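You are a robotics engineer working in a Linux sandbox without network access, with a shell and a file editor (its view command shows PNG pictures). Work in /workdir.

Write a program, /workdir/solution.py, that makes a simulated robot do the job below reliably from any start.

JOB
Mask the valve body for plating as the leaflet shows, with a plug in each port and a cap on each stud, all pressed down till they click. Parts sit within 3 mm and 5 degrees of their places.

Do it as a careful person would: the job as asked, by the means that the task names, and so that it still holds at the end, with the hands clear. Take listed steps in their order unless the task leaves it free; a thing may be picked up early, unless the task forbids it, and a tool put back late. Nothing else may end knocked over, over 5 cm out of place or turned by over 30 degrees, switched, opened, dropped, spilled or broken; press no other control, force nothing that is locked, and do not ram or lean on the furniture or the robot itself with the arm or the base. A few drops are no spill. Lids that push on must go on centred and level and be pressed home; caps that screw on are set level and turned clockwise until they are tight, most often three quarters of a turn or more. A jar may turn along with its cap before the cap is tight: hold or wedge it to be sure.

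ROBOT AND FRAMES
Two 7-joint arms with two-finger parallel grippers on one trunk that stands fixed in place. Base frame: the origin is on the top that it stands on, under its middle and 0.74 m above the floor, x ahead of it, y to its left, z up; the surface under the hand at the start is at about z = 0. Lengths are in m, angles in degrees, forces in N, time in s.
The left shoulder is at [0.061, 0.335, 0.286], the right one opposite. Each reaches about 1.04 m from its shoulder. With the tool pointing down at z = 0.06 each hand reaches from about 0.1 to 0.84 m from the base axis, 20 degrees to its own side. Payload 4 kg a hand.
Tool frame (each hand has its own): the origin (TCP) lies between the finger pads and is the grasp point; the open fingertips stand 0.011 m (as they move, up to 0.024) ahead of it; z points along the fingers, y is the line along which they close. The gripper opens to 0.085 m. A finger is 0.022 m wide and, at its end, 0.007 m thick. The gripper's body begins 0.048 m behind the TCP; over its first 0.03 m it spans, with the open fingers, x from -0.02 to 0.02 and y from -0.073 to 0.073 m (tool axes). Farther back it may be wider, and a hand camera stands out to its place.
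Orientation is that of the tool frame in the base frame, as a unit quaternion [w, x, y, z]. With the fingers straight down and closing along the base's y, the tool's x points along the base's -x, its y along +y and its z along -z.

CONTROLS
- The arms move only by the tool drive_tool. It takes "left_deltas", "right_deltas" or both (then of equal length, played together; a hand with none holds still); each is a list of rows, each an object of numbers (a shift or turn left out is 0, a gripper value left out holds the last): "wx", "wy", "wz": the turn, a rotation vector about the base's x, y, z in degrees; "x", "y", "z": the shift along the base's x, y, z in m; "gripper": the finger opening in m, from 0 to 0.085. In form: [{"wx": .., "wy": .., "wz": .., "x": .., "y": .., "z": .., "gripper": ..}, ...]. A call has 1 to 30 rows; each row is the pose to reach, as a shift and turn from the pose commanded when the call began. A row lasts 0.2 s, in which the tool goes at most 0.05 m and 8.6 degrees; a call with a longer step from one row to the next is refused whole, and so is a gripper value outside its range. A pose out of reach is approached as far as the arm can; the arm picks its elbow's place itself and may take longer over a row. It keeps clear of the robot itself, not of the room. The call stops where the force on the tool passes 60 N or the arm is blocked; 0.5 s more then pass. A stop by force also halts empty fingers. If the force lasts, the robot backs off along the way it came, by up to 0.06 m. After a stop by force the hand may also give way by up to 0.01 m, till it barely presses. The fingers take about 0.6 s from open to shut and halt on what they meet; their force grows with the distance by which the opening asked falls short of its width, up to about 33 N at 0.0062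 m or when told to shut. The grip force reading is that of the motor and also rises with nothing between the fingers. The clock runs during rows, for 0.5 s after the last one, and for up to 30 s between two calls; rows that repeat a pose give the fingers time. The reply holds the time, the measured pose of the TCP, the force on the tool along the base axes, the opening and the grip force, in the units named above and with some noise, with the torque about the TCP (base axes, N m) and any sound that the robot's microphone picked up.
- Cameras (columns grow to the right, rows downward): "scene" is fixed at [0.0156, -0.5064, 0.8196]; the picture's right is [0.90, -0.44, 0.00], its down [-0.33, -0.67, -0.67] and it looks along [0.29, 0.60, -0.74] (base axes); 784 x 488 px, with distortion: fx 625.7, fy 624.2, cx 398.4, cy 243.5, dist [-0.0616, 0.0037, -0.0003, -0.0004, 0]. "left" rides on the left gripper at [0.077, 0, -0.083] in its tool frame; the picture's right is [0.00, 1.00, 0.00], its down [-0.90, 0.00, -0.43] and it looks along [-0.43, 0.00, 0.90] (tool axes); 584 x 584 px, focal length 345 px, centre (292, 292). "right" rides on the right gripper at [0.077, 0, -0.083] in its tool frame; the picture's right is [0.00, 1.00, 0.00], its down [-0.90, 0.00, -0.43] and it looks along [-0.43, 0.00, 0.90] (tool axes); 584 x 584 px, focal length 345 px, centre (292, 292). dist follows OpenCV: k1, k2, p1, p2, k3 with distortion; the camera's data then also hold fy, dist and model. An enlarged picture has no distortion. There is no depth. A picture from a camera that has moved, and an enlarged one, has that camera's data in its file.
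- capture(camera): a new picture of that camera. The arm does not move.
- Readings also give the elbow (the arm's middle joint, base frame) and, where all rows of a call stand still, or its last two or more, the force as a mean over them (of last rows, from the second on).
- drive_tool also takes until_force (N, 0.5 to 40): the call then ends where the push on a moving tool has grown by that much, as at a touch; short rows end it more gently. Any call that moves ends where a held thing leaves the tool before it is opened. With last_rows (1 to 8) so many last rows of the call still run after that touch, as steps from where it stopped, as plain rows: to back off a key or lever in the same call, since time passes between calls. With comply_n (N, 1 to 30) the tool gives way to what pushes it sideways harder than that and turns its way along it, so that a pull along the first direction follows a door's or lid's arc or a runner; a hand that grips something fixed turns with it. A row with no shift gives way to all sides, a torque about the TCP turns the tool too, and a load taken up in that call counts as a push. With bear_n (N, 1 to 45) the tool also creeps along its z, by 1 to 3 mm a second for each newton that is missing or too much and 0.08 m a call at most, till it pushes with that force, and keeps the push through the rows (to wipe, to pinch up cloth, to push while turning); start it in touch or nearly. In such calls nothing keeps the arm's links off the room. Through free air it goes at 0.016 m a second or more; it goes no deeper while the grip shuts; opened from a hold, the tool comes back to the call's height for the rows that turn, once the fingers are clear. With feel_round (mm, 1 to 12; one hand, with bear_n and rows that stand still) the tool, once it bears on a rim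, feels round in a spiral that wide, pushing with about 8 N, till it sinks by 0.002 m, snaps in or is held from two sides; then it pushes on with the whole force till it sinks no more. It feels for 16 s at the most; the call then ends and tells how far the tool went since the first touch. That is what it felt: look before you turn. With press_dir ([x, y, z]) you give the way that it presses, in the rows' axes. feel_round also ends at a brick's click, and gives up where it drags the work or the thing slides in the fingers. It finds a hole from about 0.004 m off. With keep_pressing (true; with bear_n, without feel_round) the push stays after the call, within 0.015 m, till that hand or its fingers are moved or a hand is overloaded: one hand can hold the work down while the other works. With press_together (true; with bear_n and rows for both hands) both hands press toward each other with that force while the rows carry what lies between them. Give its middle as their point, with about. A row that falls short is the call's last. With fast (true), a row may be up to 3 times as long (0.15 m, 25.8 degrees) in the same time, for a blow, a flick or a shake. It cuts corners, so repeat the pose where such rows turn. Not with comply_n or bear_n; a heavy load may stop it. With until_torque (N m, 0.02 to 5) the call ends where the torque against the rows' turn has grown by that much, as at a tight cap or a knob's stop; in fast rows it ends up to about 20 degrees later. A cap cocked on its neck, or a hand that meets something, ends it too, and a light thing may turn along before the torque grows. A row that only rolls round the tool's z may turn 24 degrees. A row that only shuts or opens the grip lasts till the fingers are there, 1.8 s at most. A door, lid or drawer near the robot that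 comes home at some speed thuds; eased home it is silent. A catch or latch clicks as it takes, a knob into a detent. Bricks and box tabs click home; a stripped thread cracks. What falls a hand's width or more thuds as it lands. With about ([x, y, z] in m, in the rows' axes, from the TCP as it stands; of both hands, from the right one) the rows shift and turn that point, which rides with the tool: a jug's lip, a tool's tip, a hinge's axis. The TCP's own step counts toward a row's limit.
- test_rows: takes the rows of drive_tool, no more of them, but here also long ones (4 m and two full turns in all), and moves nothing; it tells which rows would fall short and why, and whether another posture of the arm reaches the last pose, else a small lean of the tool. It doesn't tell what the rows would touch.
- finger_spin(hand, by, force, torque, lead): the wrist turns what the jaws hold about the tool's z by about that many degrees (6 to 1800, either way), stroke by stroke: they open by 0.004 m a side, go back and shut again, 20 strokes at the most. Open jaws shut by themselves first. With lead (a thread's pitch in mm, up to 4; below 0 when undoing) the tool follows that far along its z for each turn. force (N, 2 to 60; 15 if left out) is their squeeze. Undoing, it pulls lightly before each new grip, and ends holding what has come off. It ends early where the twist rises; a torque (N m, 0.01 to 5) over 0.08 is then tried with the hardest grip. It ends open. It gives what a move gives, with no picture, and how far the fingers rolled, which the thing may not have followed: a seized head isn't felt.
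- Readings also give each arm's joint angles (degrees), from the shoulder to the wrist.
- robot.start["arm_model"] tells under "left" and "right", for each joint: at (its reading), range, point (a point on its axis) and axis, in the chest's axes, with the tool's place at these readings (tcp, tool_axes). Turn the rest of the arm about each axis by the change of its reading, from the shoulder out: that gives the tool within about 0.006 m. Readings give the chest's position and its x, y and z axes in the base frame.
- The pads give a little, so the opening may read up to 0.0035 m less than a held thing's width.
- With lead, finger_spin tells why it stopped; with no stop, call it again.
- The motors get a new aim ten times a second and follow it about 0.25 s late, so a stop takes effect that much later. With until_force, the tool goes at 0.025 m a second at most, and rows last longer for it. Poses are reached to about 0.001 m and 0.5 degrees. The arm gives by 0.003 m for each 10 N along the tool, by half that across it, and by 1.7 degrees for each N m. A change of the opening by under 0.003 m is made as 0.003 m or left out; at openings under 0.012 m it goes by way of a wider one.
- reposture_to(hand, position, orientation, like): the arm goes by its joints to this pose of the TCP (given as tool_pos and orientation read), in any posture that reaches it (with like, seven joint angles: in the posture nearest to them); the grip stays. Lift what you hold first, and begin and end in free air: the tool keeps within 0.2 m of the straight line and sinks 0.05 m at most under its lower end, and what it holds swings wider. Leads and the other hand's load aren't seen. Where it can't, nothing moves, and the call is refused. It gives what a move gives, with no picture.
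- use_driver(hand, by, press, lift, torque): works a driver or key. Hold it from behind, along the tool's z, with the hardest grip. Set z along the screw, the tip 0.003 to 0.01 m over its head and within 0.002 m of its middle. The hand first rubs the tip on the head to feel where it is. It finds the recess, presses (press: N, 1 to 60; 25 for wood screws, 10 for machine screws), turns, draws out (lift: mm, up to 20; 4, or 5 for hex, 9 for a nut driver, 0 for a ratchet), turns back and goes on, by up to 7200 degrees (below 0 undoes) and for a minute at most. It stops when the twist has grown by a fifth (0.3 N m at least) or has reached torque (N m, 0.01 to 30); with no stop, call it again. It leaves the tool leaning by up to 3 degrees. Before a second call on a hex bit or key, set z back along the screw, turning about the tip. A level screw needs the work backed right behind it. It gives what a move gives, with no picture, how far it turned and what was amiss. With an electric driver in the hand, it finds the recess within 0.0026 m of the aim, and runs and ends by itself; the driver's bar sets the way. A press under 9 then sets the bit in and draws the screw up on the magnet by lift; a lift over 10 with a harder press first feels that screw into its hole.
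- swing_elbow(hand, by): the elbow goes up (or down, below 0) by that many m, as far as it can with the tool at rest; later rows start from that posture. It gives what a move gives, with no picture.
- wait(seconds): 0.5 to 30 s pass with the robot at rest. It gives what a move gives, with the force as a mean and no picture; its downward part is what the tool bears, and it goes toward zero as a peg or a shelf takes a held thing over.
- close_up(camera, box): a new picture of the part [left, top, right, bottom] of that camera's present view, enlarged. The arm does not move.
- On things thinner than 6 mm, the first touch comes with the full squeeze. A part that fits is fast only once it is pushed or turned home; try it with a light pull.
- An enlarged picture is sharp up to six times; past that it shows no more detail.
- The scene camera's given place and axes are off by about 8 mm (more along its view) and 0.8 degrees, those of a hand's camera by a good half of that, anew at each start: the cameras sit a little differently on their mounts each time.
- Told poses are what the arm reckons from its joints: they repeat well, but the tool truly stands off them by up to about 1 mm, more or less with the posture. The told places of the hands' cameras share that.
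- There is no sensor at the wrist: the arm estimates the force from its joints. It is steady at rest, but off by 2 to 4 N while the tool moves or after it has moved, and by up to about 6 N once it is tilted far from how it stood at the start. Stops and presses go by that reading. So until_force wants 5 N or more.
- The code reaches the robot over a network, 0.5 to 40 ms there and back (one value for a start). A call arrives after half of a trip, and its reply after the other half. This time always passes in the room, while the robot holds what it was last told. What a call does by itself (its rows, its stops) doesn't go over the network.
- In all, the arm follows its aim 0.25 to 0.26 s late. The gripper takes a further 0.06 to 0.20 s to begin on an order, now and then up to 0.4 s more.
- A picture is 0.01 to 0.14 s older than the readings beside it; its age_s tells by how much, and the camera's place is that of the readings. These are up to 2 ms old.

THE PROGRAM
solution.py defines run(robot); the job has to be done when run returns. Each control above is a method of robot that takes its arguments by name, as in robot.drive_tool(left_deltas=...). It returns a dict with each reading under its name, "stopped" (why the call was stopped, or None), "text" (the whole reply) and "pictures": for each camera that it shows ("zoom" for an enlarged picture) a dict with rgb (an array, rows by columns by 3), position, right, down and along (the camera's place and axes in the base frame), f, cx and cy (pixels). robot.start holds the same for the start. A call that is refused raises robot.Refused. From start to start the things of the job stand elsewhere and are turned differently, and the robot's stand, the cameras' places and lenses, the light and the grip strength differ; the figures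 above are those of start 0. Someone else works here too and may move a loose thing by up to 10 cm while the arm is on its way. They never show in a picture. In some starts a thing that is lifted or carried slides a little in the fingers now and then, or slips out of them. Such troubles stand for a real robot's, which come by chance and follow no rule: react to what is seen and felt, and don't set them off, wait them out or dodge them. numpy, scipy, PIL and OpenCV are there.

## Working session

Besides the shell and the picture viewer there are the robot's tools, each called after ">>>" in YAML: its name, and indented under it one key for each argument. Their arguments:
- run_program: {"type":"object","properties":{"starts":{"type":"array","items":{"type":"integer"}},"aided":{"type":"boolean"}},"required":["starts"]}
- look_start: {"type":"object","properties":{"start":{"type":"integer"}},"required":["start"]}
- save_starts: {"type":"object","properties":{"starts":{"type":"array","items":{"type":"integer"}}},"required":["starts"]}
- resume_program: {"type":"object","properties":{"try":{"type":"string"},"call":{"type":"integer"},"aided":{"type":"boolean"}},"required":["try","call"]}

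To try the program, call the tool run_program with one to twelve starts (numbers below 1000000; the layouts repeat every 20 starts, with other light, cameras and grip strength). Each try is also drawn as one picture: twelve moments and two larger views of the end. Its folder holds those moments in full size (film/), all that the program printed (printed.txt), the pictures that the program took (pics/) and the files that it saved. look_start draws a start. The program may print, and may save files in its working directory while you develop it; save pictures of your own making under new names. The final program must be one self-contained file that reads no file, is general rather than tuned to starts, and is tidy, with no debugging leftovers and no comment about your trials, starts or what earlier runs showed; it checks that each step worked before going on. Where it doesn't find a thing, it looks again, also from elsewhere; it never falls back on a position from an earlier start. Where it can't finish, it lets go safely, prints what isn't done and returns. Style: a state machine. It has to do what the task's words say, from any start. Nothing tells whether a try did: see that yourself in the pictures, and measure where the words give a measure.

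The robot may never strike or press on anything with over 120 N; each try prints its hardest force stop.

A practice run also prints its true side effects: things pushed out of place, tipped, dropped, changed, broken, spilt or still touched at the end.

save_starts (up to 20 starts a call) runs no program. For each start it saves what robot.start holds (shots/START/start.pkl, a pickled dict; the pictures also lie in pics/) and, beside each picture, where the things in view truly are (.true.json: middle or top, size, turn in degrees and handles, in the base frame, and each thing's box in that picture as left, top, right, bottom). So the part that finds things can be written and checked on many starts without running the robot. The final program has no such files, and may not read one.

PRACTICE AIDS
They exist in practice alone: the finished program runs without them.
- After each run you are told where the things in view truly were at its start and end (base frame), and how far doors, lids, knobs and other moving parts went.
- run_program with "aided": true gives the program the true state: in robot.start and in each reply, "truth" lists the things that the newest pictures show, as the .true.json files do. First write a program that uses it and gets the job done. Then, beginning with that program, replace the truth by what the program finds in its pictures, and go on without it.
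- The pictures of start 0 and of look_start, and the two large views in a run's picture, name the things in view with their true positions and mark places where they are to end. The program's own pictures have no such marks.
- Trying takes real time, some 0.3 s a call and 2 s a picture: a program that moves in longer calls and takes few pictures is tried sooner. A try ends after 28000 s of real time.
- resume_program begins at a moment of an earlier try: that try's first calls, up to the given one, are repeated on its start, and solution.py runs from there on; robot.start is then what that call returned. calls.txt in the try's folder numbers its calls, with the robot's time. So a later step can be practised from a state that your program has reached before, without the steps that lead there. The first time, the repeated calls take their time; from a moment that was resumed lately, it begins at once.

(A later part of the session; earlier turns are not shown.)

```bash
cd /workdir; mkdir -p dev; cat > dev/sheet.py <<'E'
import pickle, numpy as np, cv2, json
ims=[]
for s in range(20):
    d=pickle.load(open(f'shots/{s}/start.pkl','rb'))
    im=d['pictures']['scene']['rgb'][:,:,::-1].copy()
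    cv2.putText(im,str(s),(10,30),0,1,(0,255,255),2)
    ims.append(im)
print([i.shape for i in ims])
for k in range(5):
    g=[cv2.resize(i,(784,488)) for i in ims[4*k:4*k+4]]
    cv2.imwrite(f'dev/sheet{k}.png',np.vstack([np.hstack(g[:2]),np.hstack(g[2:])]))
for s in range(20):
    d=pickle.load(open(f'shots/{s}/start.pkl','rb'))
    print('---',s,d['left_tool_pos'],d['right_tool_pos'],d['chest position'],d['pictures']['scene']['position'])
    seen=set()
    for c in ['scene','left','right']:
        for t in json.load(open(f'shots/{s}/pics/000_{c}.true.json'))['things']:
            key=(t['name'],tuple(t['centre']))
            if key in seen: continue
            seen.add(key)
            print('  ',t['name'],t['centre'],t['size'],t['yaw'],t['tilt'],c, 'box' in t)
E
python3 dev/sheet.py
```

```text
[(488, 784, 3), (488, 784, 3), (488, 784, 3), (488, 784, 3), (488, 784, 3), (488, 784, 3), (488, 784, 3), (488, 784, 3), (488, 784, 3), (488, 784, 3), (488, 784, 3), (488, 784, 3), (488, 784, 3), (488, 784, 3), (488, 784, 3), (488, 784, 3), (488, 784, 3), (488, 784, 3), (488, 784, 3), (488, 784, 3)]
--- 0 [0.4478, 0.1045, 0.3185] [0.4626, -0.2854, 0.2823] [0.0, 0.0001, 0.2857] [ 0.0156 -0.5064  0.8196]
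   valve body [0.173, -0.079, 0.032] [0.15, 0.084, 0.064] 45.0 0 scene True
   large masking plug [0.331, -0.006, 0.01] [0.023, 0.023, 0.041] 162.0 104 scene True
   large masking plug [0.186, 0.174, 0.01] [0.023, 0.023, 0.041] 136.0 104 scene True
   small masking plug [0.304, 0.165, 0.008] [0.018, 0.018, 0.041] 20.0 97 scene True
   small masking plug [0.414, -0.065, 0.008] [0.018, 0.018, 0.041] 3.0 97 scene True
   masking cap [0.217, 0.039, 0.009] [0.017, 0.017, 0.028] 64.0 90 scene True
   masking cap [0.342, -0.066, 0.009] [0.017, 0.017, 0.028] 144.0 90 scene True
   masking cap [0.271, 0.032, 0.009] [0.017, 0.017, 0.028] 127.0 90 scene True
   masking leaflet [0.573, -0.095, 0.133] [0.42, 0.193, 0.265] -96.0 0 scene True
   cap board [0.28, -0.22, 0.012] [0.05, 0.14, 0.024] -90.0 0 scene True
   red plug [0.37, -0.453, 0.007] [0.013, 0.013, 0.058] 90.0 90 scene False
   plug holder [0.295, 0.1, 0.011] [0.05, 0.176, 0.022] -90.0 0 scene True
   thumb nut [0.367, 0.306, 0.026] [0.03, 0.03, 0.016] -90.0 0 scene True
   thumb nut [0.305, 0.306, 0.026] [0.03, 0.03, 0.016] -90.0 0 scene True
   orange plug [0.29, -0.483, 0.007] [0.013, 0.013, 0.058] 90.0 90 scene False
   rod cap [0.367, 0.362, 0.028] [0.019, 0.019, 0.016] -90.0 0 scene True
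--- 1 [0.421, 0.1844, 0.32] [0.4957, -0.2244, 0.303] [-0.0, -0.0, 0.2857] [-0.2773  0.5046  0.6473]
   valve body [0.26, -0.01, 0.032] [0.15, 0.084, 0.064] -90.0 0 scene True
   large masking plug [0.137, -0.009, 0.01] [0.023, 0.023, 0.041] -43.0 104 scene True
   small masking plug [0.11, 0.073, 0.009] [0.018, 0.018, 0.041] 124.0 98 scene True
   small masking plug [0.174, -0.058, 0.008] [0.018, 0.018, 0.041] 60.0 97 scene True
   masking cap [0.278, -0.158, 0.009] [0.017, 0.017, 0.028] 153.0 90 scene True
   masking cap [0.183, -0.201, 0.009] [0.017, 0.017, 0.028] 134.0 90 scene True
   masking cap [0.331, 0.045, 0.009] [0.017, 0.017, 0.028] -120.0 90 scene True
   masking leaflet [0.566, -0.081, 0.133] [0.42, 0.193, 0.265] -91.0 0 scene True
   cap board [0.375, -0.189, 0.012] [0.05, 0.14, 0.024] -90.0 0 scene True
   plug holder [0.295, 0.15, 0.011] [0.05, 0.176, 0.022] -90.0 0 scene True
   thumb nut [0.367, 0.356, 0.026] [0.03, 0.03, 0.016] -90.0 0 scene True
   thumb nut [0.305, 0.356, 0.026] [0.03, 0.03, 0.016] -90.0 0 scene True
   red plug [0.37, -0.403, 0.007] [0.013, 0.013, 0.058] 90.0 90 scene True
   rod cap [0.367, 0.412, 0.028] [0.019, 0.019, 0.016] -90.0 0 scene True
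   thumb nut [0.243, 0.356, 0.026] [0.03, 0.03, 0.016] -90.0 0 scene True
   contact disc [0.305, 0.412, 0.022] [0.036, 0.036, 0.008] -90.0 0 scene True
--- 2 [0.4441, 0.1211, 0.3096] [0.4981, -0.2179, 0.2761] [0.0001, 0.0001, 0.2859] [-0.143   0.477   0.7769]
   valve body [0.237, -0.123, 0.032] [0.15, 0.084, 0.064] -52.0 0 scene True
   large masking plug [0.053, -0.142, 0.01] [0.023, 0.023, 0.041] -145.0 104 scene True
   large masking plug [0.068, 0.135, 0.01] [0.023, 0.023, 0.041] -170.0 104 scene True
   small masking plug [0.244, 0.114, 0.009] [0.018, 0.018, 0.041] -61.0 98 scene True
   small masking plug [0.313, 0.154, 0.009] [0.018, 0.018, 0.041] -122.0 98 scene True
   masking cap [0.347, -0.277, 0.009] [0.017, 0.017, 0.028] 22.0 90 scene True
   masking cap [0.126, -0.124, 0.009] [0.017, 0.017, 0.028] -75.0 90 scene True
   masking cap [0.264, -0.327, 0.009] [0.017, 0.017, 0.028] -107.0 90 scene True
   masking leaflet [0.514, -0.09, 0.133] [0.42, 0.193, 0.265] -99.0 0 scene True
   thumb nut [0.317, 0.256, 0.026] [0.03, 0.03, 0.016] -90.0 0 scene False
   rod cap [0.317, 0.312, 0.028] [0.019, 0.019, 0.016] -90.0 0 scene True
   plug holder [0.245, 0.05, 0.011] [0.05, 0.176, 0.022] -90.0 0 scene True
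   cap board [0.23, -0.27, 0.012] [0.05, 0.14, 0.024] -90.0 0 scene True
   contact disc [0.255, 0.312, 0.022] [0.036, 0.036, 0.008] -90.0 0 scene True
   bearing bush [0.317, 0.368, 0.017] [0.032, 0.032, 0.022] -90.0 0 scene True
   contact rod [0.317, 0.424, 0.074] [0.024, 0.024, 0.131] -90.0 0 scene True
--- 3 [0.5363, 0.0881, 0.2712] [0.4771, -0.2606, 0.2708] [-0.0, 0.0003, 0.2858] [-0.1375  0.4205  0.7903]
   valve body [0.18, -0.081, 0.032] [0.15, 0.084, 0.064] 18.0 0 scene True
   large masking plug [0.356, -0.098, 0.01] [0.023, 0.023, 0.041] 70.0 104 scene True
   large masking plug [0.094, 0.093, 0.01] [0.023, 0.023, 0.041] -144.0 104 scene True
   small masking plug [0.161, 0.076, 0.008] [0.018, 0.018, 0.041] -27.0 97 scene True
   small masking plug [0.247, 0.192, 0.008] [0.018, 0.018, 0.041] -21.0 97 scene True
   masking cap [0.355, -0.298, 0.009] [0.017, 0.017, 0.028] 6.0 90 scene True
   masking cap [0.209, -0.271, 0.009] [0.017, 0.017, 0.028] -144.0 90 scene True
   masking cap [0.302, 0.01, 0.009] [0.017, 0.017, 0.028] -75.0 90 scene True
   masking leaflet [0.557, -0.149, 0.133] [0.42, 0.193, 0.265] -98.0 0 scene True
   cap board [0.28, -0.22, 0.012] [0.05, 0.14, 0.024] -90.0 0 scene True
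   red plug [0.37, -0.453, 0.007] [0.013, 0.013, 0.058] 90.0 90 scene True
   plug holder [0.295, 0.1, 0.011] [0.05, 0.176, 0.022] -90.0 0 scene True
   thumb nut [0.367, 0.306, 0.026] [0.03, 0.03, 0.016] -90.0 0 scene False
   orange plug [0.29, -0.483, 0.007] [0.013, 0.013, 0.058] 90.0 90 scene True
   rod cap [0.367, 0.362, 0.028] [0.019, 0.019, 0.016] -90.0 0 scene True
   black plug [0.21, -0.433, 0.007] [0.013, 0.013, 0.058] 90.0 90 scene True
--- 4 [0.4365, 0.1425, 0.3143] [0.4146, -0.1991, 0.3315] [-0.0001, 0.0001, 0.2858] [-0.1459 -0.3105  0.7553]
   valve body [0.26, -0.06, 0.032] [0.15, 0.084, 0.064] -90.0 0 scene True
   large masking plug [0.103, -0.091, 0.01] [0.023, 0.023, 0.041] -160.0 104 scene True
   large masking plug [0.341, 0.053, 0.01] [0.023, 0.023, 0.041] -61.0 104 scene True
   small masking plug [0.338, 0.003, 0.009] [0.018, 0.018, 0.041] 119.0 98 scene True
   small masking plug [0.349, -0.117, 0.008] [0.018, 0.018, 0.041] 33.0 97 scene True
   masking cap [0.38, -0.166, 0.009] [0.017, 0.017, 0.028] -131.0 90 scene True
   masking cap [0.384, -0.035, 0.009] [0.017, 0.017, 0.028] -17.0 90 scene True
   masking cap [0.189, -0.046, 0.009] [0.017, 0.017, 0.028] -171.0 90 scene True
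   masking leaflet [0.541, -0.084, 0.133] [0.42, 0.193, 0.265] -98.0 0 scene True
   plug holder [0.295, 0.1, 0.011] [0.05, 0.176, 0.022] -90.0 0 scene True
   thumb nut [0.367, 0.306, 0.026] [0.03, 0.03, 0.016] -90.0 0 scene True
   cap board [0.28, -0.22, 0.012] [0.05, 0.14, 0.024] -90.0 0 scene True
   thumb nut [0.305, 0.306, 0.026] [0.03, 0.03, 0.016] -90.0 0 scene True
   rod cap [0.367, 0.362, 0.028] [0.019, 0.019, 0.016] -90.0 0 scene True
   thumb nut [0.243, 0.306, 0.026] [0.03, 0.03, 0.016] -90.0 0 scene True
   contact disc [0.305, 0.362, 0.022] [0.036, 0.036, 0.008] -90.0 0 scene True
--- 5 [0.4193, 0.1889, 0.3326] [0.4696, -0.2727, 0.2608] [-0.0001, -0.0001, 0.2859] [-0.3258  0.4402  0.606 ]
   valve body [0.26, 0.04, 0.032] [0.15, 0.084, 0.064] -90.0 0 scene True
   large masking plug [0.346, -0.009, 0.01] [0.023, 0.023, 0.041] -146.0 104 scene True
   large masking plug [0.138, -0.032, 0.01] [0.023, 0.023, 0.041] -51.0 104 scene True
   small masking plug [0.397, -0.089, 0.008] [0.018, 0.018, 0.041] 122.0 97 scene True
   small masking plug [0.347, 0.058, 0.008] [0.018, 0.018, 0.041] -124.0 97 scene True
   masking cap [0.184, 0.094, 0.009] [0.017, 0.017, 0.028] -101.0 90 scene True
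   masking cap [0.184, -0.173, 0.009] [0.017, 0.017, 0.028] 70.0 90 scene True
   masking cap [0.363, -0.211, 0.009] [0.017, 0.017, 0.028] -180.0 90 scene True
   red plug [0.37, -0.353, 0.007] [0.013, 0.013, 0.058] 90.0 90 scene True
   masking leaflet [0.569, 0.062, 0.133] [0.42, 0.193, 0.265] -81.0 0 scene True
   orange plug [0.29, -0.383, 0.007] [0.013, 0.013, 0.058] 90.0 90 scene True
   plug holder [0.295, 0.2, 0.011] [0.05, 0.176, 0.022] -90.0 0 scene True
   cap board [0.28, -0.12, 0.012] [0.05, 0.14, 0.024] -90.0 0 scene True
   black plug [0.21, -0.333, 0.007] [0.013, 0.013, 0.058] 90.0 90 scene True
   thumb nut [0.367, 0.406, 0.026] [0.03, 0.03, 0.016] -90.0 0 scene True
   thumb nut [0.305, 0.406, 0.026] [0.03, 0.03, 0.016] -90.0 0 scene True
--- 6 [0.4645, 0.4216, 0.3309] [0.3758, -0.0182, 0.2955] [-0.0002, -0.0001, 0.2856] [-0.2748 -0.4791  1.1374]
   valve body [0.287, 0.094, 0.032] [0.15, 0.084, 0.064] -143.0 0 scene True
   large masking plug [0.067, 0.228, 0.01] [0.023, 0.023, 0.041] -66.0 104 scene True
   large masking plug [0.202, 0.348, 0.01] [0.023, 0.023, 0.041] 134.0 104 scene True
   small masking plug [0.124, 0.136, 0.009] [0.018, 0.018, 0.041] 142.0 98 scene True
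   small masking plug [0.334, -0.044, 0.008] [0.018, 0.018, 0.041] 65.0 97 scene True
   masking cap [0.1, -0.103, 0.009] [0.017, 0.017, 0.028] -81.0 90 scene True
   masking cap [0.154, 0.043, 0.009] [0.017, 0.017, 0.028] 95.0 90 scene True
   masking cap [0.138, -0.143, 0.009] [0.017, 0.017, 0.028] -133.0 90 scene True
   masking leaflet [0.501, 0.173, 0.133] [0.42, 0.193, 0.265] -94.0 0 scene True
   cap board [0.23, -0.07, 0.012] [0.05, 0.14, 0.024] -90.0 0 scene True
   thumb nut [0.317, 0.456, 0.026] [0.03, 0.03, 0.016] -90.0 0 scene True
   rod cap [0.317, 0.512, 0.028] [0.019, 0.019, 0.016] -90.0 0 scene True
   contact rod [0.317, 0.624, 0.074] [0.024, 0.024, 0.131] -90.0 0 scene True
   thumb nut [0.255, 0.456, 0.026] [0.03, 0.03, 0.016] -90.0 0 scene True
   bearing bush [0.317, 0.568, 0.017] [0.032, 0.032, 0.022] -90.0 0 scene True
   contact disc [0.255, 0.512, 0.022] [0.036, 0.036, 0.008] -90.0 0 scene True
--- 7 [0.4588, -0.032, 0.3619] [0.3943, -0.5788, 0.3142] [0.0001, -0.0, 0.2857] [-0.7127  0.6647  1.2661]
   valve body [0.294, -0.057, 0.032] [0.15, 0.084, 0.064] 178.0 0 scene True
   large masking plug [0.337, 0.142, 0.01] [0.023, 0.023, 0.041] 97.0 104 scene True
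   large masking plug [0.427, -0.31, 0.01] [0.023, 0.023, 0.041] -76.0 103 scene True
   small masking plug [0.149, 0.029, 0.008] [0.018, 0.018, 0.041] -112.0 97 scene True
   small masking plug [0.132, -0.147, 0.009] [0.018, 0.018, 0.041] 112.0 98 scene True
   masking cap [0.198, -0.146, 0.009] [0.017, 0.017, 0.028] 166.0 90 scene True
   masking cap [0.21, -0.35, 0.009] [0.017, 0.017, 0.028] -123.0 90 scene True
   masking cap [0.34, -0.174, 0.009] [0.017, 0.017, 0.028] 157.0 90 scene True
   masking leaflet [0.539, -0.047, 0.133] [0.42, 0.193, 0.265] -91.0 0 scene True
   red plug [0.37, -0.503, 0.007] [0.013, 0.013, 0.058] 90.0 90 scene False
   orange plug [0.29, -0.533, 0.007] [0.013, 0.013, 0.058] 90.0 90 scene False
   plug holder [0.295, 0.05, 0.011] [0.05, 0.176, 0.022] -90.0 0 scene True
--- 8 [0.5121, 0.3188, 0.2598] [0.4224, -0.1818, 0.3495] [0.0001, 0.0002, 0.2858] [-0.2399 -0.3612  0.7977]
   valve body [0.31, -0.002, 0.032] [0.15, 0.084, 0.064] -145.0 0 scene True
   large masking plug [0.194, 0.136, 0.01] [0.023, 0.023, 0.041] -99.0 104 scene True
   large masking plug [0.392, 0.162, 0.01] [0.023, 0.023, 0.041] -17.0 103 scene True
   small masking plug [0.197, 0.022, 0.008] [0.018, 0.018, 0.041] -37.0 97 scene True
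   small masking plug [0.322, 0.12, 0.008] [0.018, 0.018, 0.041] -36.0 97 scene True
   masking cap [0.292, -0.208, 0.008] [0.017, 0.017, 0.028] -21.0 90 scene True
   masking cap [0.146, -0.162, 0.008] [0.017, 0.017, 0.028] -168.0 90 scene True
   masking cap [0.267, 0.146, 0.009] [0.017, 0.017, 0.028] -128.0 90 scene True
   thumb nut [0.367, 0.406, 0.026] [0.03, 0.03, 0.016] -90.0 0 scene True
   rod cap [0.367, 0.462, 0.028] [0.019, 0.019, 0.016] -90.0 0 scene True
   thumb nut [0.305, 0.406, 0.026] [0.03, 0.03, 0.016] -90.0 0 scene True
   masking leaflet [0.542, 0.042, 0.133] [0.42, 0.193, 0.265] -93.0 0 scene True
   bearing bush [0.367, 0.518, 0.017] [0.032, 0.032, 0.022] -90.0 0 scene True
   contact disc [0.305, 0.462, 0.022] [0.036, 0.036, 0.008] -90.0 0 scene True
   plug holder [0.295, 0.2, 0.011] [0.05, 0.176, 0.022] -90.0 0 scene True
   contact rod [0.367, 0.574, 0.074] [0.024, 0.024, 0.131] -90.0 0 scene True
--- 9 [0.5223, 0.4455, 0.3036] [0.4576, -0.0454, 0.2575] [-0.0, -0.0001, 0.2858] [-0.3071 -0.3292  0.8821]
   valve body [0.239, 0.07, 0.032] [0.15, 0.084, 0.064] -2.0 0 scene True
   large masking plug [0.345, -0.052, 0.01] [0.023, 0.023, 0.041] -140.0 104 scene True
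   large masking plug [0.024, 0.116, 0.01] [0.023, 0.023, 0.041] -72.0 103 scene True
   small masking plug [0.118, 0.021, 0.009] [0.018, 0.018, 0.041] -95.0 98 scene True
   small masking plug [0.324, 0.16, 0.008] [0.018, 0.018, 0.041] 133.0 97 scene True
   masking cap [0.181, -0.174, 0.009] [0.017, 0.017, 0.028] 66.0 90 scene True
   masking cap [0.276, -0.166, 0.009] [0.017, 0.017, 0.028] 142.0 90 scene True
   masking cap [0.093, 0.135, 0.009] [0.017, 0.017, 0.028] 81.0 90 scene True
   masking leaflet [0.508, 0.052, 0.133] [0.42, 0.193, 0.265] -90.0 0 scene True
   contact rod [0.317, 0.574, 0.074] [0.024, 0.024, 0.131] -90.0 0 scene True
   rod cap [0.317, 0.462, 0.028] [0.019, 0.019, 0.016] -90.0 0 scene True
   thumb nut [0.317, 0.406, 0.026] [0.03, 0.03, 0.016] -90.0 0 scene True
   cap board [0.23, -0.12, 0.012] [0.05, 0.14, 0.024] -90.0 0 scene True
   bearing bush [0.317, 0.518, 0.017] [0.032, 0.032, 0.022] -90.0 0 scene True
   barrel leaflet [0.524, 0.74, 0.133] [0.42, 0.193, 0.265] -90.0 0 scene True
   thumb nut [0.255, 0.406, 0.026] [0.03, 0.03, 0.016] -90.0 0 scene True
--- 10 [0.3486, 0.3, 0.3511] [0.4574, -0.0464, 0.2557] [-0.0, 0.0001, 0.2858] [-0.1321 -0.223   0.8275]
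   valve body [0.214, 0.047, 0.032] [0.15, 0.084, 0.064] 175.0 0 scene True
   large masking plug [0.407, 0.182, 0.01] [0.023, 0.023, 0.041] -124.0 104 scene True
   large masking plug [0.2, 0.163, 0.01] [0.023, 0.023, 0.041] -85.0 104 scene True
   small masking plug [0.195, 0.329, 0.008] [0.018, 0.018, 0.041] -78.0 97 scene True
   small masking plug [0.308, 0.179, 0.008] [0.018, 0.018, 0.041] 4.0 97 scene True
   masking cap [0.275, -0.14, 0.009] [0.017, 0.017, 0.028] -112.0 90 scene True
   masking cap [0.187, -0.038, 0.009] [0.017, 0.017, 0.028] -168.0 90 scene True
   masking cap [0.331, 0.002, 0.009] [0.017, 0.017, 0.028] -21.0 90 scene True
   masking leaflet [0.555, 0.118, 0.133] [0.42, 0.193, 0.265] -93.0 0 scene True
   cap board [0.28, -0.07, 0.012] [0.05, 0.14, 0.024] -90.0 0 scene True
   plug holder [0.295, 0.25, 0.011] [0.05, 0.176, 0.022] -90.0 0 scene True
   thumb nut [0.367, 0.456, 0.026] [0.03, 0.03, 0.016] -90.0 0 scene True
   thumb nut [0.305, 0.456, 0.026] [0.03, 0.03, 0.016] -90.0 0 scene True
   red plug [0.37, -0.303, 0.007] [0.013, 0.013, 0.058] 90.0 90 scene True
   thumb nut [0.243, 0.456, 0.026] [0.03, 0.03, 0.016] -90.0 0 scene True
   rod cap [0.367, 0.512, 0.028] [0.019, 0.019, 0.016] -90.0 0 scene True
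--- 11 [0.4258, 0.1747, 0.3102] [0.4637, -0.283, 0.3392] [-0.0001, -0.0, 0.2856] [-0.097   0.3443  0.7939]
   valve body [0.286, -0.063, 0.032] [0.15, 0.084, 0.064] -176.0 0 scene True
   large masking plug [0.321, 0.024, 0.01] [0.023, 0.023, 0.041] -108.0 103 scene True
   large masking plug [0.362, -0.15, 0.01] [0.023, 0.023, 0.041] -20.0 104 scene True
   small masking plug [0.268, 0.188, 0.008] [0.018, 0.018, 0.041] -176.0 97 scene True
   small masking plug [0.337, 0.198, 0.008] [0.018, 0.018, 0.041] 36.0 97 scene True
   masking cap [0.161, -0.284, 0.009] [0.017, 0.017, 0.028] -129.0 90 scene True
   masking cap [0.41, -0.058, 0.009] [0.017, 0.017, 0.028] -119.0 90 scene True
   masking cap [0.156, -0.169, 0.009] [0.017, 0.017, 0.028] -32.0 90 scene True
   thumb nut [0.367, 0.306, 0.026] [0.03, 0.03, 0.016] -90.0 0 scene False
   thumb nut [0.305, 0.306, 0.026] [0.03, 0.03, 0.016] -90.0 0 scene True
   plug holder [0.295, 0.1, 0.011] [0.05, 0.176, 0.022] -90.0 0 scene True
   rod cap [0.367, 0.362, 0.028] [0.019, 0.019, 0.016] -90.0 0 scene False
   masking leaflet [0.557, -0.054, 0.133] [0.42, 0.193, 0.265] -88.0 0 scene True
   thumb nut [0.243, 0.306, 0.026] [0.03, 0.03, 0.016] -90.0 0 scene True
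   contact disc [0.305, 0.362, 0.022] [0.036, 0.036, 0.008] -90.0 0 scene False
   bearing bush [0.367, 0.418, 0.017] [0.032, 0.032, 0.022] -90.0 0 scene False
--- 12 [0.5409, 0.0502, 0.3078] [0.4474, -0.3085, 0.3011] [0.0001, 0.0, 0.2859] [-0.1627  0.3596  0.9018]
   valve body [0.19, -0.083, 0.032] [0.15, 0.084, 0.064] -2.0 0 scene True
   large masking plug [0.358, -0.178, 0.01] [0.023, 0.023, 0.041] 21.0 103 scene True
   large masking plug [0.009, 0.101, 0.01] [0.023, 0.023, 0.041] -39.0 103 scene True
   small masking plug [0.301, -0.048, 0.008] [0.018, 0.018, 0.041] 128.0 97 scene True
   small masking plug [0.301, -0.003, 0.009] [0.018, 0.018, 0.041] -115.0 98 scene True
   masking cap [0.333, -0.107, 0.009] [0.017, 0.017, 0.028] 80.0 90 scene True
   masking cap [0.299, -0.156, 0.009] [0.017, 0.017, 0.028] 12.0 90 scene True
   masking cap [0.113, -0.208, 0.009] [0.017, 0.017, 0.028] -121.0 90 scene True
   masking leaflet [0.531, -0.08, 0.133] [0.42, 0.193, 0.265] -98.0 0 scene True
   red plug [0.32, -0.453, 0.007] [0.013, 0.013, 0.058] 90.0 90 scene True
   cap board [0.23, -0.22, 0.012] [0.05, 0.14, 0.024] -90.0 0 scene True
   orange plug [0.24, -0.483, 0.007] [0.013, 0.013, 0.058] 90.0 90 scene True
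   plug holder [0.245, 0.1, 0.011] [0.05, 0.176, 0.022] -90.0 0 scene True
   black plug [0.16, -0.433, 0.007] [0.013, 0.013, 0.058] 90.0 90 scene True
--- 13 [0.5123, 0.3616, 0.3035] [0.3614, -0.1039, 0.3596] [0.0001, -0.0002, 0.2857] [-0.0378 -0.162   0.9952]
   valve body [0.159, -0.003, 0.032] [0.15, 0.084, 0.064] 151.0 0 scene True
   large masking plug [0.286, 0.057, 0.01] [0.023, 0.023, 0.041] -59.0 103 scene True
   large masking plug [0.349, -0.036, 0.01] [0.023, 0.023, 0.041] 126.0 103 scene True
   small masking plug [0.136, 0.252, 0.009] [0.018, 0.018, 0.041] -179.0 98 scene True
   small masking plug [0.245, 0.246, 0.009] [0.018, 0.018, 0.041] -92.0 98 scene True
   masking cap [0.132, -0.153, 0.009] [0.017, 0.017, 0.028] 132.0 90 scene True
   masking cap [0.303, -0.043, 0.009] [0.017, 0.017, 0.028] -46.0 90 scene True
   masking cap [0.352, -0.18, 0.009] [0.017, 0.017, 0.028] 61.0 90 scene True
   masking leaflet [0.51, -0.065, 0.133] [0.42, 0.193, 0.265] -83.0 0 scene True
   thumb nut [0.317, 0.356, 0.026] [0.03, 0.03, 0.016] -90.0 0 scene True
   rod cap [0.317, 0.412, 0.028] [0.019, 0.019, 0.016] -90.0 0 scene True
   contact rod [0.317, 0.524, 0.074] [0.024, 0.024, 0.131] -90.0 0 scene True
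   bearing bush [0.317, 0.468, 0.017] [0.032, 0.032, 0.022] -90.0 0 scene True
   thumb nut [0.255, 0.356, 0.026] [0.03, 0.03, 0.016] -90.0 0 scene True
   cap board [0.23, -0.17, 0.012] [0.05, 0.14, 0.024] -90.0 0 scene True
   contact disc [0.255, 0.412, 0.022] [0.036, 0.036, 0.008] -90.0 0 scene True
--- 14 [0.4181, 0.1925, 0.3402] [0.4312, -0.16, 0.2862] [0.0, 0.0, 0.2857] [-0.0236  0.3779  0.7852]
   valve body [0.326, -0.023, 0.032] [0.15, 0.084, 0.064] -20.0 0 scene True
   large masking plug [0.083, -0.051, 0.01] [0.023, 0.023, 0.041] -133.0 104 scene True
   large masking plug [0.335, 0.144, 0.01] [0.023, 0.023, 0.041] -145.0 103 scene True
   small masking plug [0.418, -0.173, 0.009] [0.018, 0.018, 0.041] -40.0 98 scene True
   small masking plug [0.273, 0.179, 0.008] [0.018, 0.018, 0.041] -86.0 97 scene True
   masking cap [0.17, -0.188, 0.009] [0.017, 0.017, 0.028] -20.0 90 scene True
   masking cap [0.367, -0.27, 0.009] [0.017, 0.017, 0.028] -4.0 90 scene True
   masking cap [0.19, -0.074, 0.009] [0.017, 0.017, 0.028] 150.0 90 scene True
   masking leaflet [0.579, -0.107, 0.133] [0.42, 0.193, 0.265] -95.0 0 scene True
   cap board [0.28, -0.22, 0.012] [0.05, 0.14, 0.024] -90.0 0 scene True
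   thumb nut [0.367, 0.306, 0.026] [0.03, 0.03, 0.016] -90.0 0 scene False
   thumb nut [0.305, 0.306, 0.026] [0.03, 0.03, 0.016] -90.0 0 scene False
   rod cap [0.367, 0.362, 0.028] [0.019, 0.019, 0.016] -90.0 0 scene False
   plug holder [0.295, 0.1, 0.011] [0.05, 0.176, 0.022] -90.0 0 scene True
   thumb nut [0.243, 0.306, 0.026] [0.03, 0.03, 0.016] -90.0 0 scene False
   contact disc [0.305, 0.362, 0.022] [0.036, 0.036, 0.008] -90.0 0 scene False
--- 15 [0.4326, 0.1568, 0.2613] [0.4183, -0.1909, 0.3501] [0.0001, -0.0, 0.2859] [-0.1177  0.3674  0.7987]
   valve body [0.204, -0.072, 0.032] [0.15, 0.084, 0.064] 110.0 0 scene True
   large masking plug [0.345, -0.09, 0.01] [0.023, 0.023, 0.041] -146.0 104 scene True
   large masking plug [0.407, -0.185, 0.01] [0.023, 0.023, 0.041] -105.0 104 scene True
   small masking plug [0.327, -0.145, 0.008] [0.018, 0.018, 0.041] 149.0 97 scene True
   small masking plug [0.296, 0.187, 0.008] [0.018, 0.018, 0.041] -65.0 97 scene True
   masking cap [0.15, -0.219, 0.009] [0.017, 0.017, 0.028] 115.0 90 scene True
   masking cap [0.348, 0.01, 0.009] [0.017, 0.017, 0.028] 30.0 90 scene True
   masking cap [0.387, 0.045, 0.009] [0.017, 0.017, 0.028] -163.0 90 scene True
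   thumb nut [0.367, 0.306, 0.026] [0.03, 0.03, 0.016] -90.0 0 scene False
   plug holder [0.295, 0.1, 0.011] [0.05, 0.176, 0.022] -90.0 0 scene True
   masking leaflet [0.577, -0.038, 0.133] [0.42, 0.193, 0.265] -81.0 0 scene True
   thumb nut [0.305, 0.306, 0.026] [0.03, 0.03, 0.016] -90.0 0 scene True
   rod cap [0.367, 0.362, 0.028] [0.019, 0.019, 0.016] -90.0 0 scene False
   thumb nut [0.243, 0.306, 0.026] [0.03, 0.03, 0.016] -90.0 0 scene True
   contact disc [0.305, 0.362, 0.022] [0.036, 0.036, 0.008] -90.0 0 scene False
   bearing bush [0.367, 0.418, 0.017] [0.032, 0.032, 0.022] -90.0 0 scene True
--- 16 [0.5282, 0.5001, 0.2829] [0.3758, 0.0036, 0.2577] [0.0, -0.0001, 0.2861] [-0.0206  0.0738  1.0743]
   valve body [0.273, 0.01, 0.032] [0.15, 0.084, 0.064] -88.0 0 scene True
   large masking plug [0.146, -0.116, 0.01] [0.023, 0.023, 0.041] 170.0 104 scene True
   large masking plug [0.209, 0.313, 0.01] [0.023, 0.023, 0.041] -153.0 104 scene True
   small masking plug [0.356, 0.026, 0.009] [0.018, 0.018, 0.041] -55.0 98 scene True
   small masking plug [0.13, 0.171, 0.008] [0.018, 0.018, 0.041] -115.0 97 scene True
   masking cap [0.251, -0.166, 0.009] [0.017, 0.017, 0.028] 38.0 90 scene True
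   masking cap [0.377, -0.087, 0.009] [0.017, 0.017, 0.028] 156.0 90 scene True
   masking cap [0.147, 0.092, 0.009] [0.017, 0.017, 0.028] -39.0 90 scene True
   masking leaflet [0.549, 0.008, 0.133] [0.42, 0.193, 0.265] -81.0 0 scene True
   contact rod [0.367, 0.574, 0.074] [0.024, 0.024, 0.131] -90.0 0 scene False
   cap board [0.28, -0.12, 0.012] [0.05, 0.14, 0.024] -90.0 0 scene True
   rod cap [0.367, 0.462, 0.028] [0.019, 0.019, 0.016] -90.0 0 scene False
   bearing bush [0.367, 0.518, 0.017] [0.032, 0.032, 0.022] -90.0 0 scene False
   barrel leaflet [0.574, 0.74, 0.133] [0.42, 0.193, 0.265] -90.0 0 scene True
   thumb nut [0.367, 0.406, 0.026] [0.03, 0.03, 0.016] -90.0 0 scene True
   plug holder [0.295, 0.2, 0.011] [0.05, 0.176, 0.022] -90.0 0 scene True
--- 17 [0.4573, -0.0469, 0.3624] [0.4199, -0.4954, 0.2878] [0.0001, 0.0001, 0.2856] [0.1223 1.1349 0.4551]
   valve body [0.229, -0.295, 0.032] [0.15, 0.084, 0.064] -180.0 0 scene True
   large masking plug [0.227, 0.273, 0.01] [0.023, 0.023, 0.041] -124.0 103 scene True
   large masking plug [0.125, 0.004, 0.01] [0.023, 0.023, 0.041] -122.0 103 scene True
   small masking plug [0.18, 0.078, 0.008] [0.018, 0.018, 0.041] -40.0 97 scene True
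   small masking plug [0.209, 0.014, 0.008] [0.018, 0.018, 0.041] -4.0 97 scene True
   masking cap [0.276, 0.039, 0.009] [0.017, 0.017, 0.028] -31.0 90 scene True
   masking cap [0.342, -0.212, 0.009] [0.017, 0.017, 0.028] 165.0 90 scene True
   masking cap [0.2, -0.024, 0.009] [0.017, 0.017, 0.028] 24.0 90 scene True
   masking leaflet [0.518, 0.056, 0.133] [0.42, 0.193, 0.265] -100.0 0 scene True
   red plug [0.32, -0.403, 0.007] [0.013, 0.013, 0.058] 90.0 90 scene True
   orange plug [0.24, -0.433, 0.007] [0.013, 0.013, 0.058] 90.0 90 scene False
   cap board [0.23, -0.17, 0.012] [0.05, 0.14, 0.024] -90.0 0 scene True
--- 18 [0.4359, 0.1464, 0.3356] [0.4847, -0.2455, 0.2547] [0.0, -0.0, 0.2858] [-0.1991 -0.477   0.8016]
   valve body [0.321, 0.077, 0.032] [0.15, 0.084, 0.064] -177.0 0 scene True
   large masking plug [0.207, 0.161, 0.01] [0.023, 0.023, 0.041] -155.0 104 scene True
   large masking plug [0.336, -0.083, 0.01] [0.023, 0.023, 0.041] 24.0 103 scene True
   small masking plug [0.166, 0.017, 0.009] [0.018, 0.018, 0.041] 61.0 98 scene True
   small masking plug [0.099, 0.015, 0.008] [0.018, 0.018, 0.041] 145.0 97 scene True
   masking cap [0.319, -0.007, 0.009] [0.017, 0.017, 0.028] 54.0 90 scene True
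   masking cap [0.202, -0.076, 0.009] [0.017, 0.017, 0.028] 111.0 90 scene True
   masking cap [0.134, -0.086, 0.023] [0.017, 0.017, 0.028] 126.0 90 scene True
   masking leaflet [0.566, 0.068, 0.133] [0.42, 0.193, 0.265] -92.0 0 scene True
   red plug [0.37, -0.353, 0.007] [0.013, 0.013, 0.058] 90.0 90 scene True
   orange plug [0.29, -0.383, 0.007] [0.013, 0.013, 0.058] 90.0 90 scene True
   plug holder [0.295, 0.2, 0.011] [0.05, 0.176, 0.022] -90.0 0 scene True
   thumb nut [0.367, 0.406, 0.026] [0.03, 0.03, 0.016] -90.0 0 scene True
   thumb nut [0.305, 0.406, 0.026] [0.03, 0.03, 0.016] -90.0 0 scene True
   cap board [0.146, -0.106, 0.012] [0.05, 0.14, 0.024] -99.0 0 scene True
   rod cap [0.367, 0.462, 0.028] [0.019, 0.019, 0.016] -90.0 0 scene True
--- 19 [0.4586, -0.036, 0.3619] [0.423, -0.6222, 0.2968] [0.0001, 0.0001, 0.2858] [-0.315   0.3387  0.6904]
   valve body [0.335, -0.15, 0.032] [0.15, 0.084, 0.064] -96.0 0 scene True
   large masking plug [0.09, 0.05, 0.01] [0.023, 0.023, 0.041] -69.0 103 scene True
   large masking plug [0.156, -0.214, 0.01] [0.023, 0.023, 0.041] 100.0 104 scene True
   small masking plug [0.324, 0.136, 0.008] [0.018, 0.018, 0.041] 36.0 97 scene True
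   small masking plug [0.388, 0.018, 0.008] [0.018, 0.018, 0.041] 91.0 97 scene True
   masking cap [0.168, -0.078, 0.009] [0.017, 0.017, 0.028] 27.0 90 scene True
   masking cap [0.228, -0.289, 0.023] [0.017, 0.017, 0.028] 141.0 90 scene True
   masking cap [0.194, -0.021, 0.009] [0.017, 0.017, 0.028] -112.0 90 scene True
   masking leaflet [0.551, -0.106, 0.133] [0.42, 0.193, 0.265] -85.0 0 scene True
   red plug [0.37, -0.503, 0.007] [0.013, 0.013, 0.058] 90.0 90 scene True
   orange plug [0.29, -0.533, 0.007] [0.013, 0.013, 0.058] 90.0 90 scene False
   plug holder [0.295, 0.05, 0.011] [0.05, 0.176, 0.022] -90.0 0 scene True
   cap board [0.292, -0.306, 0.012] [0.05, 0.14, 0.024] -115.0 0 scene True
```

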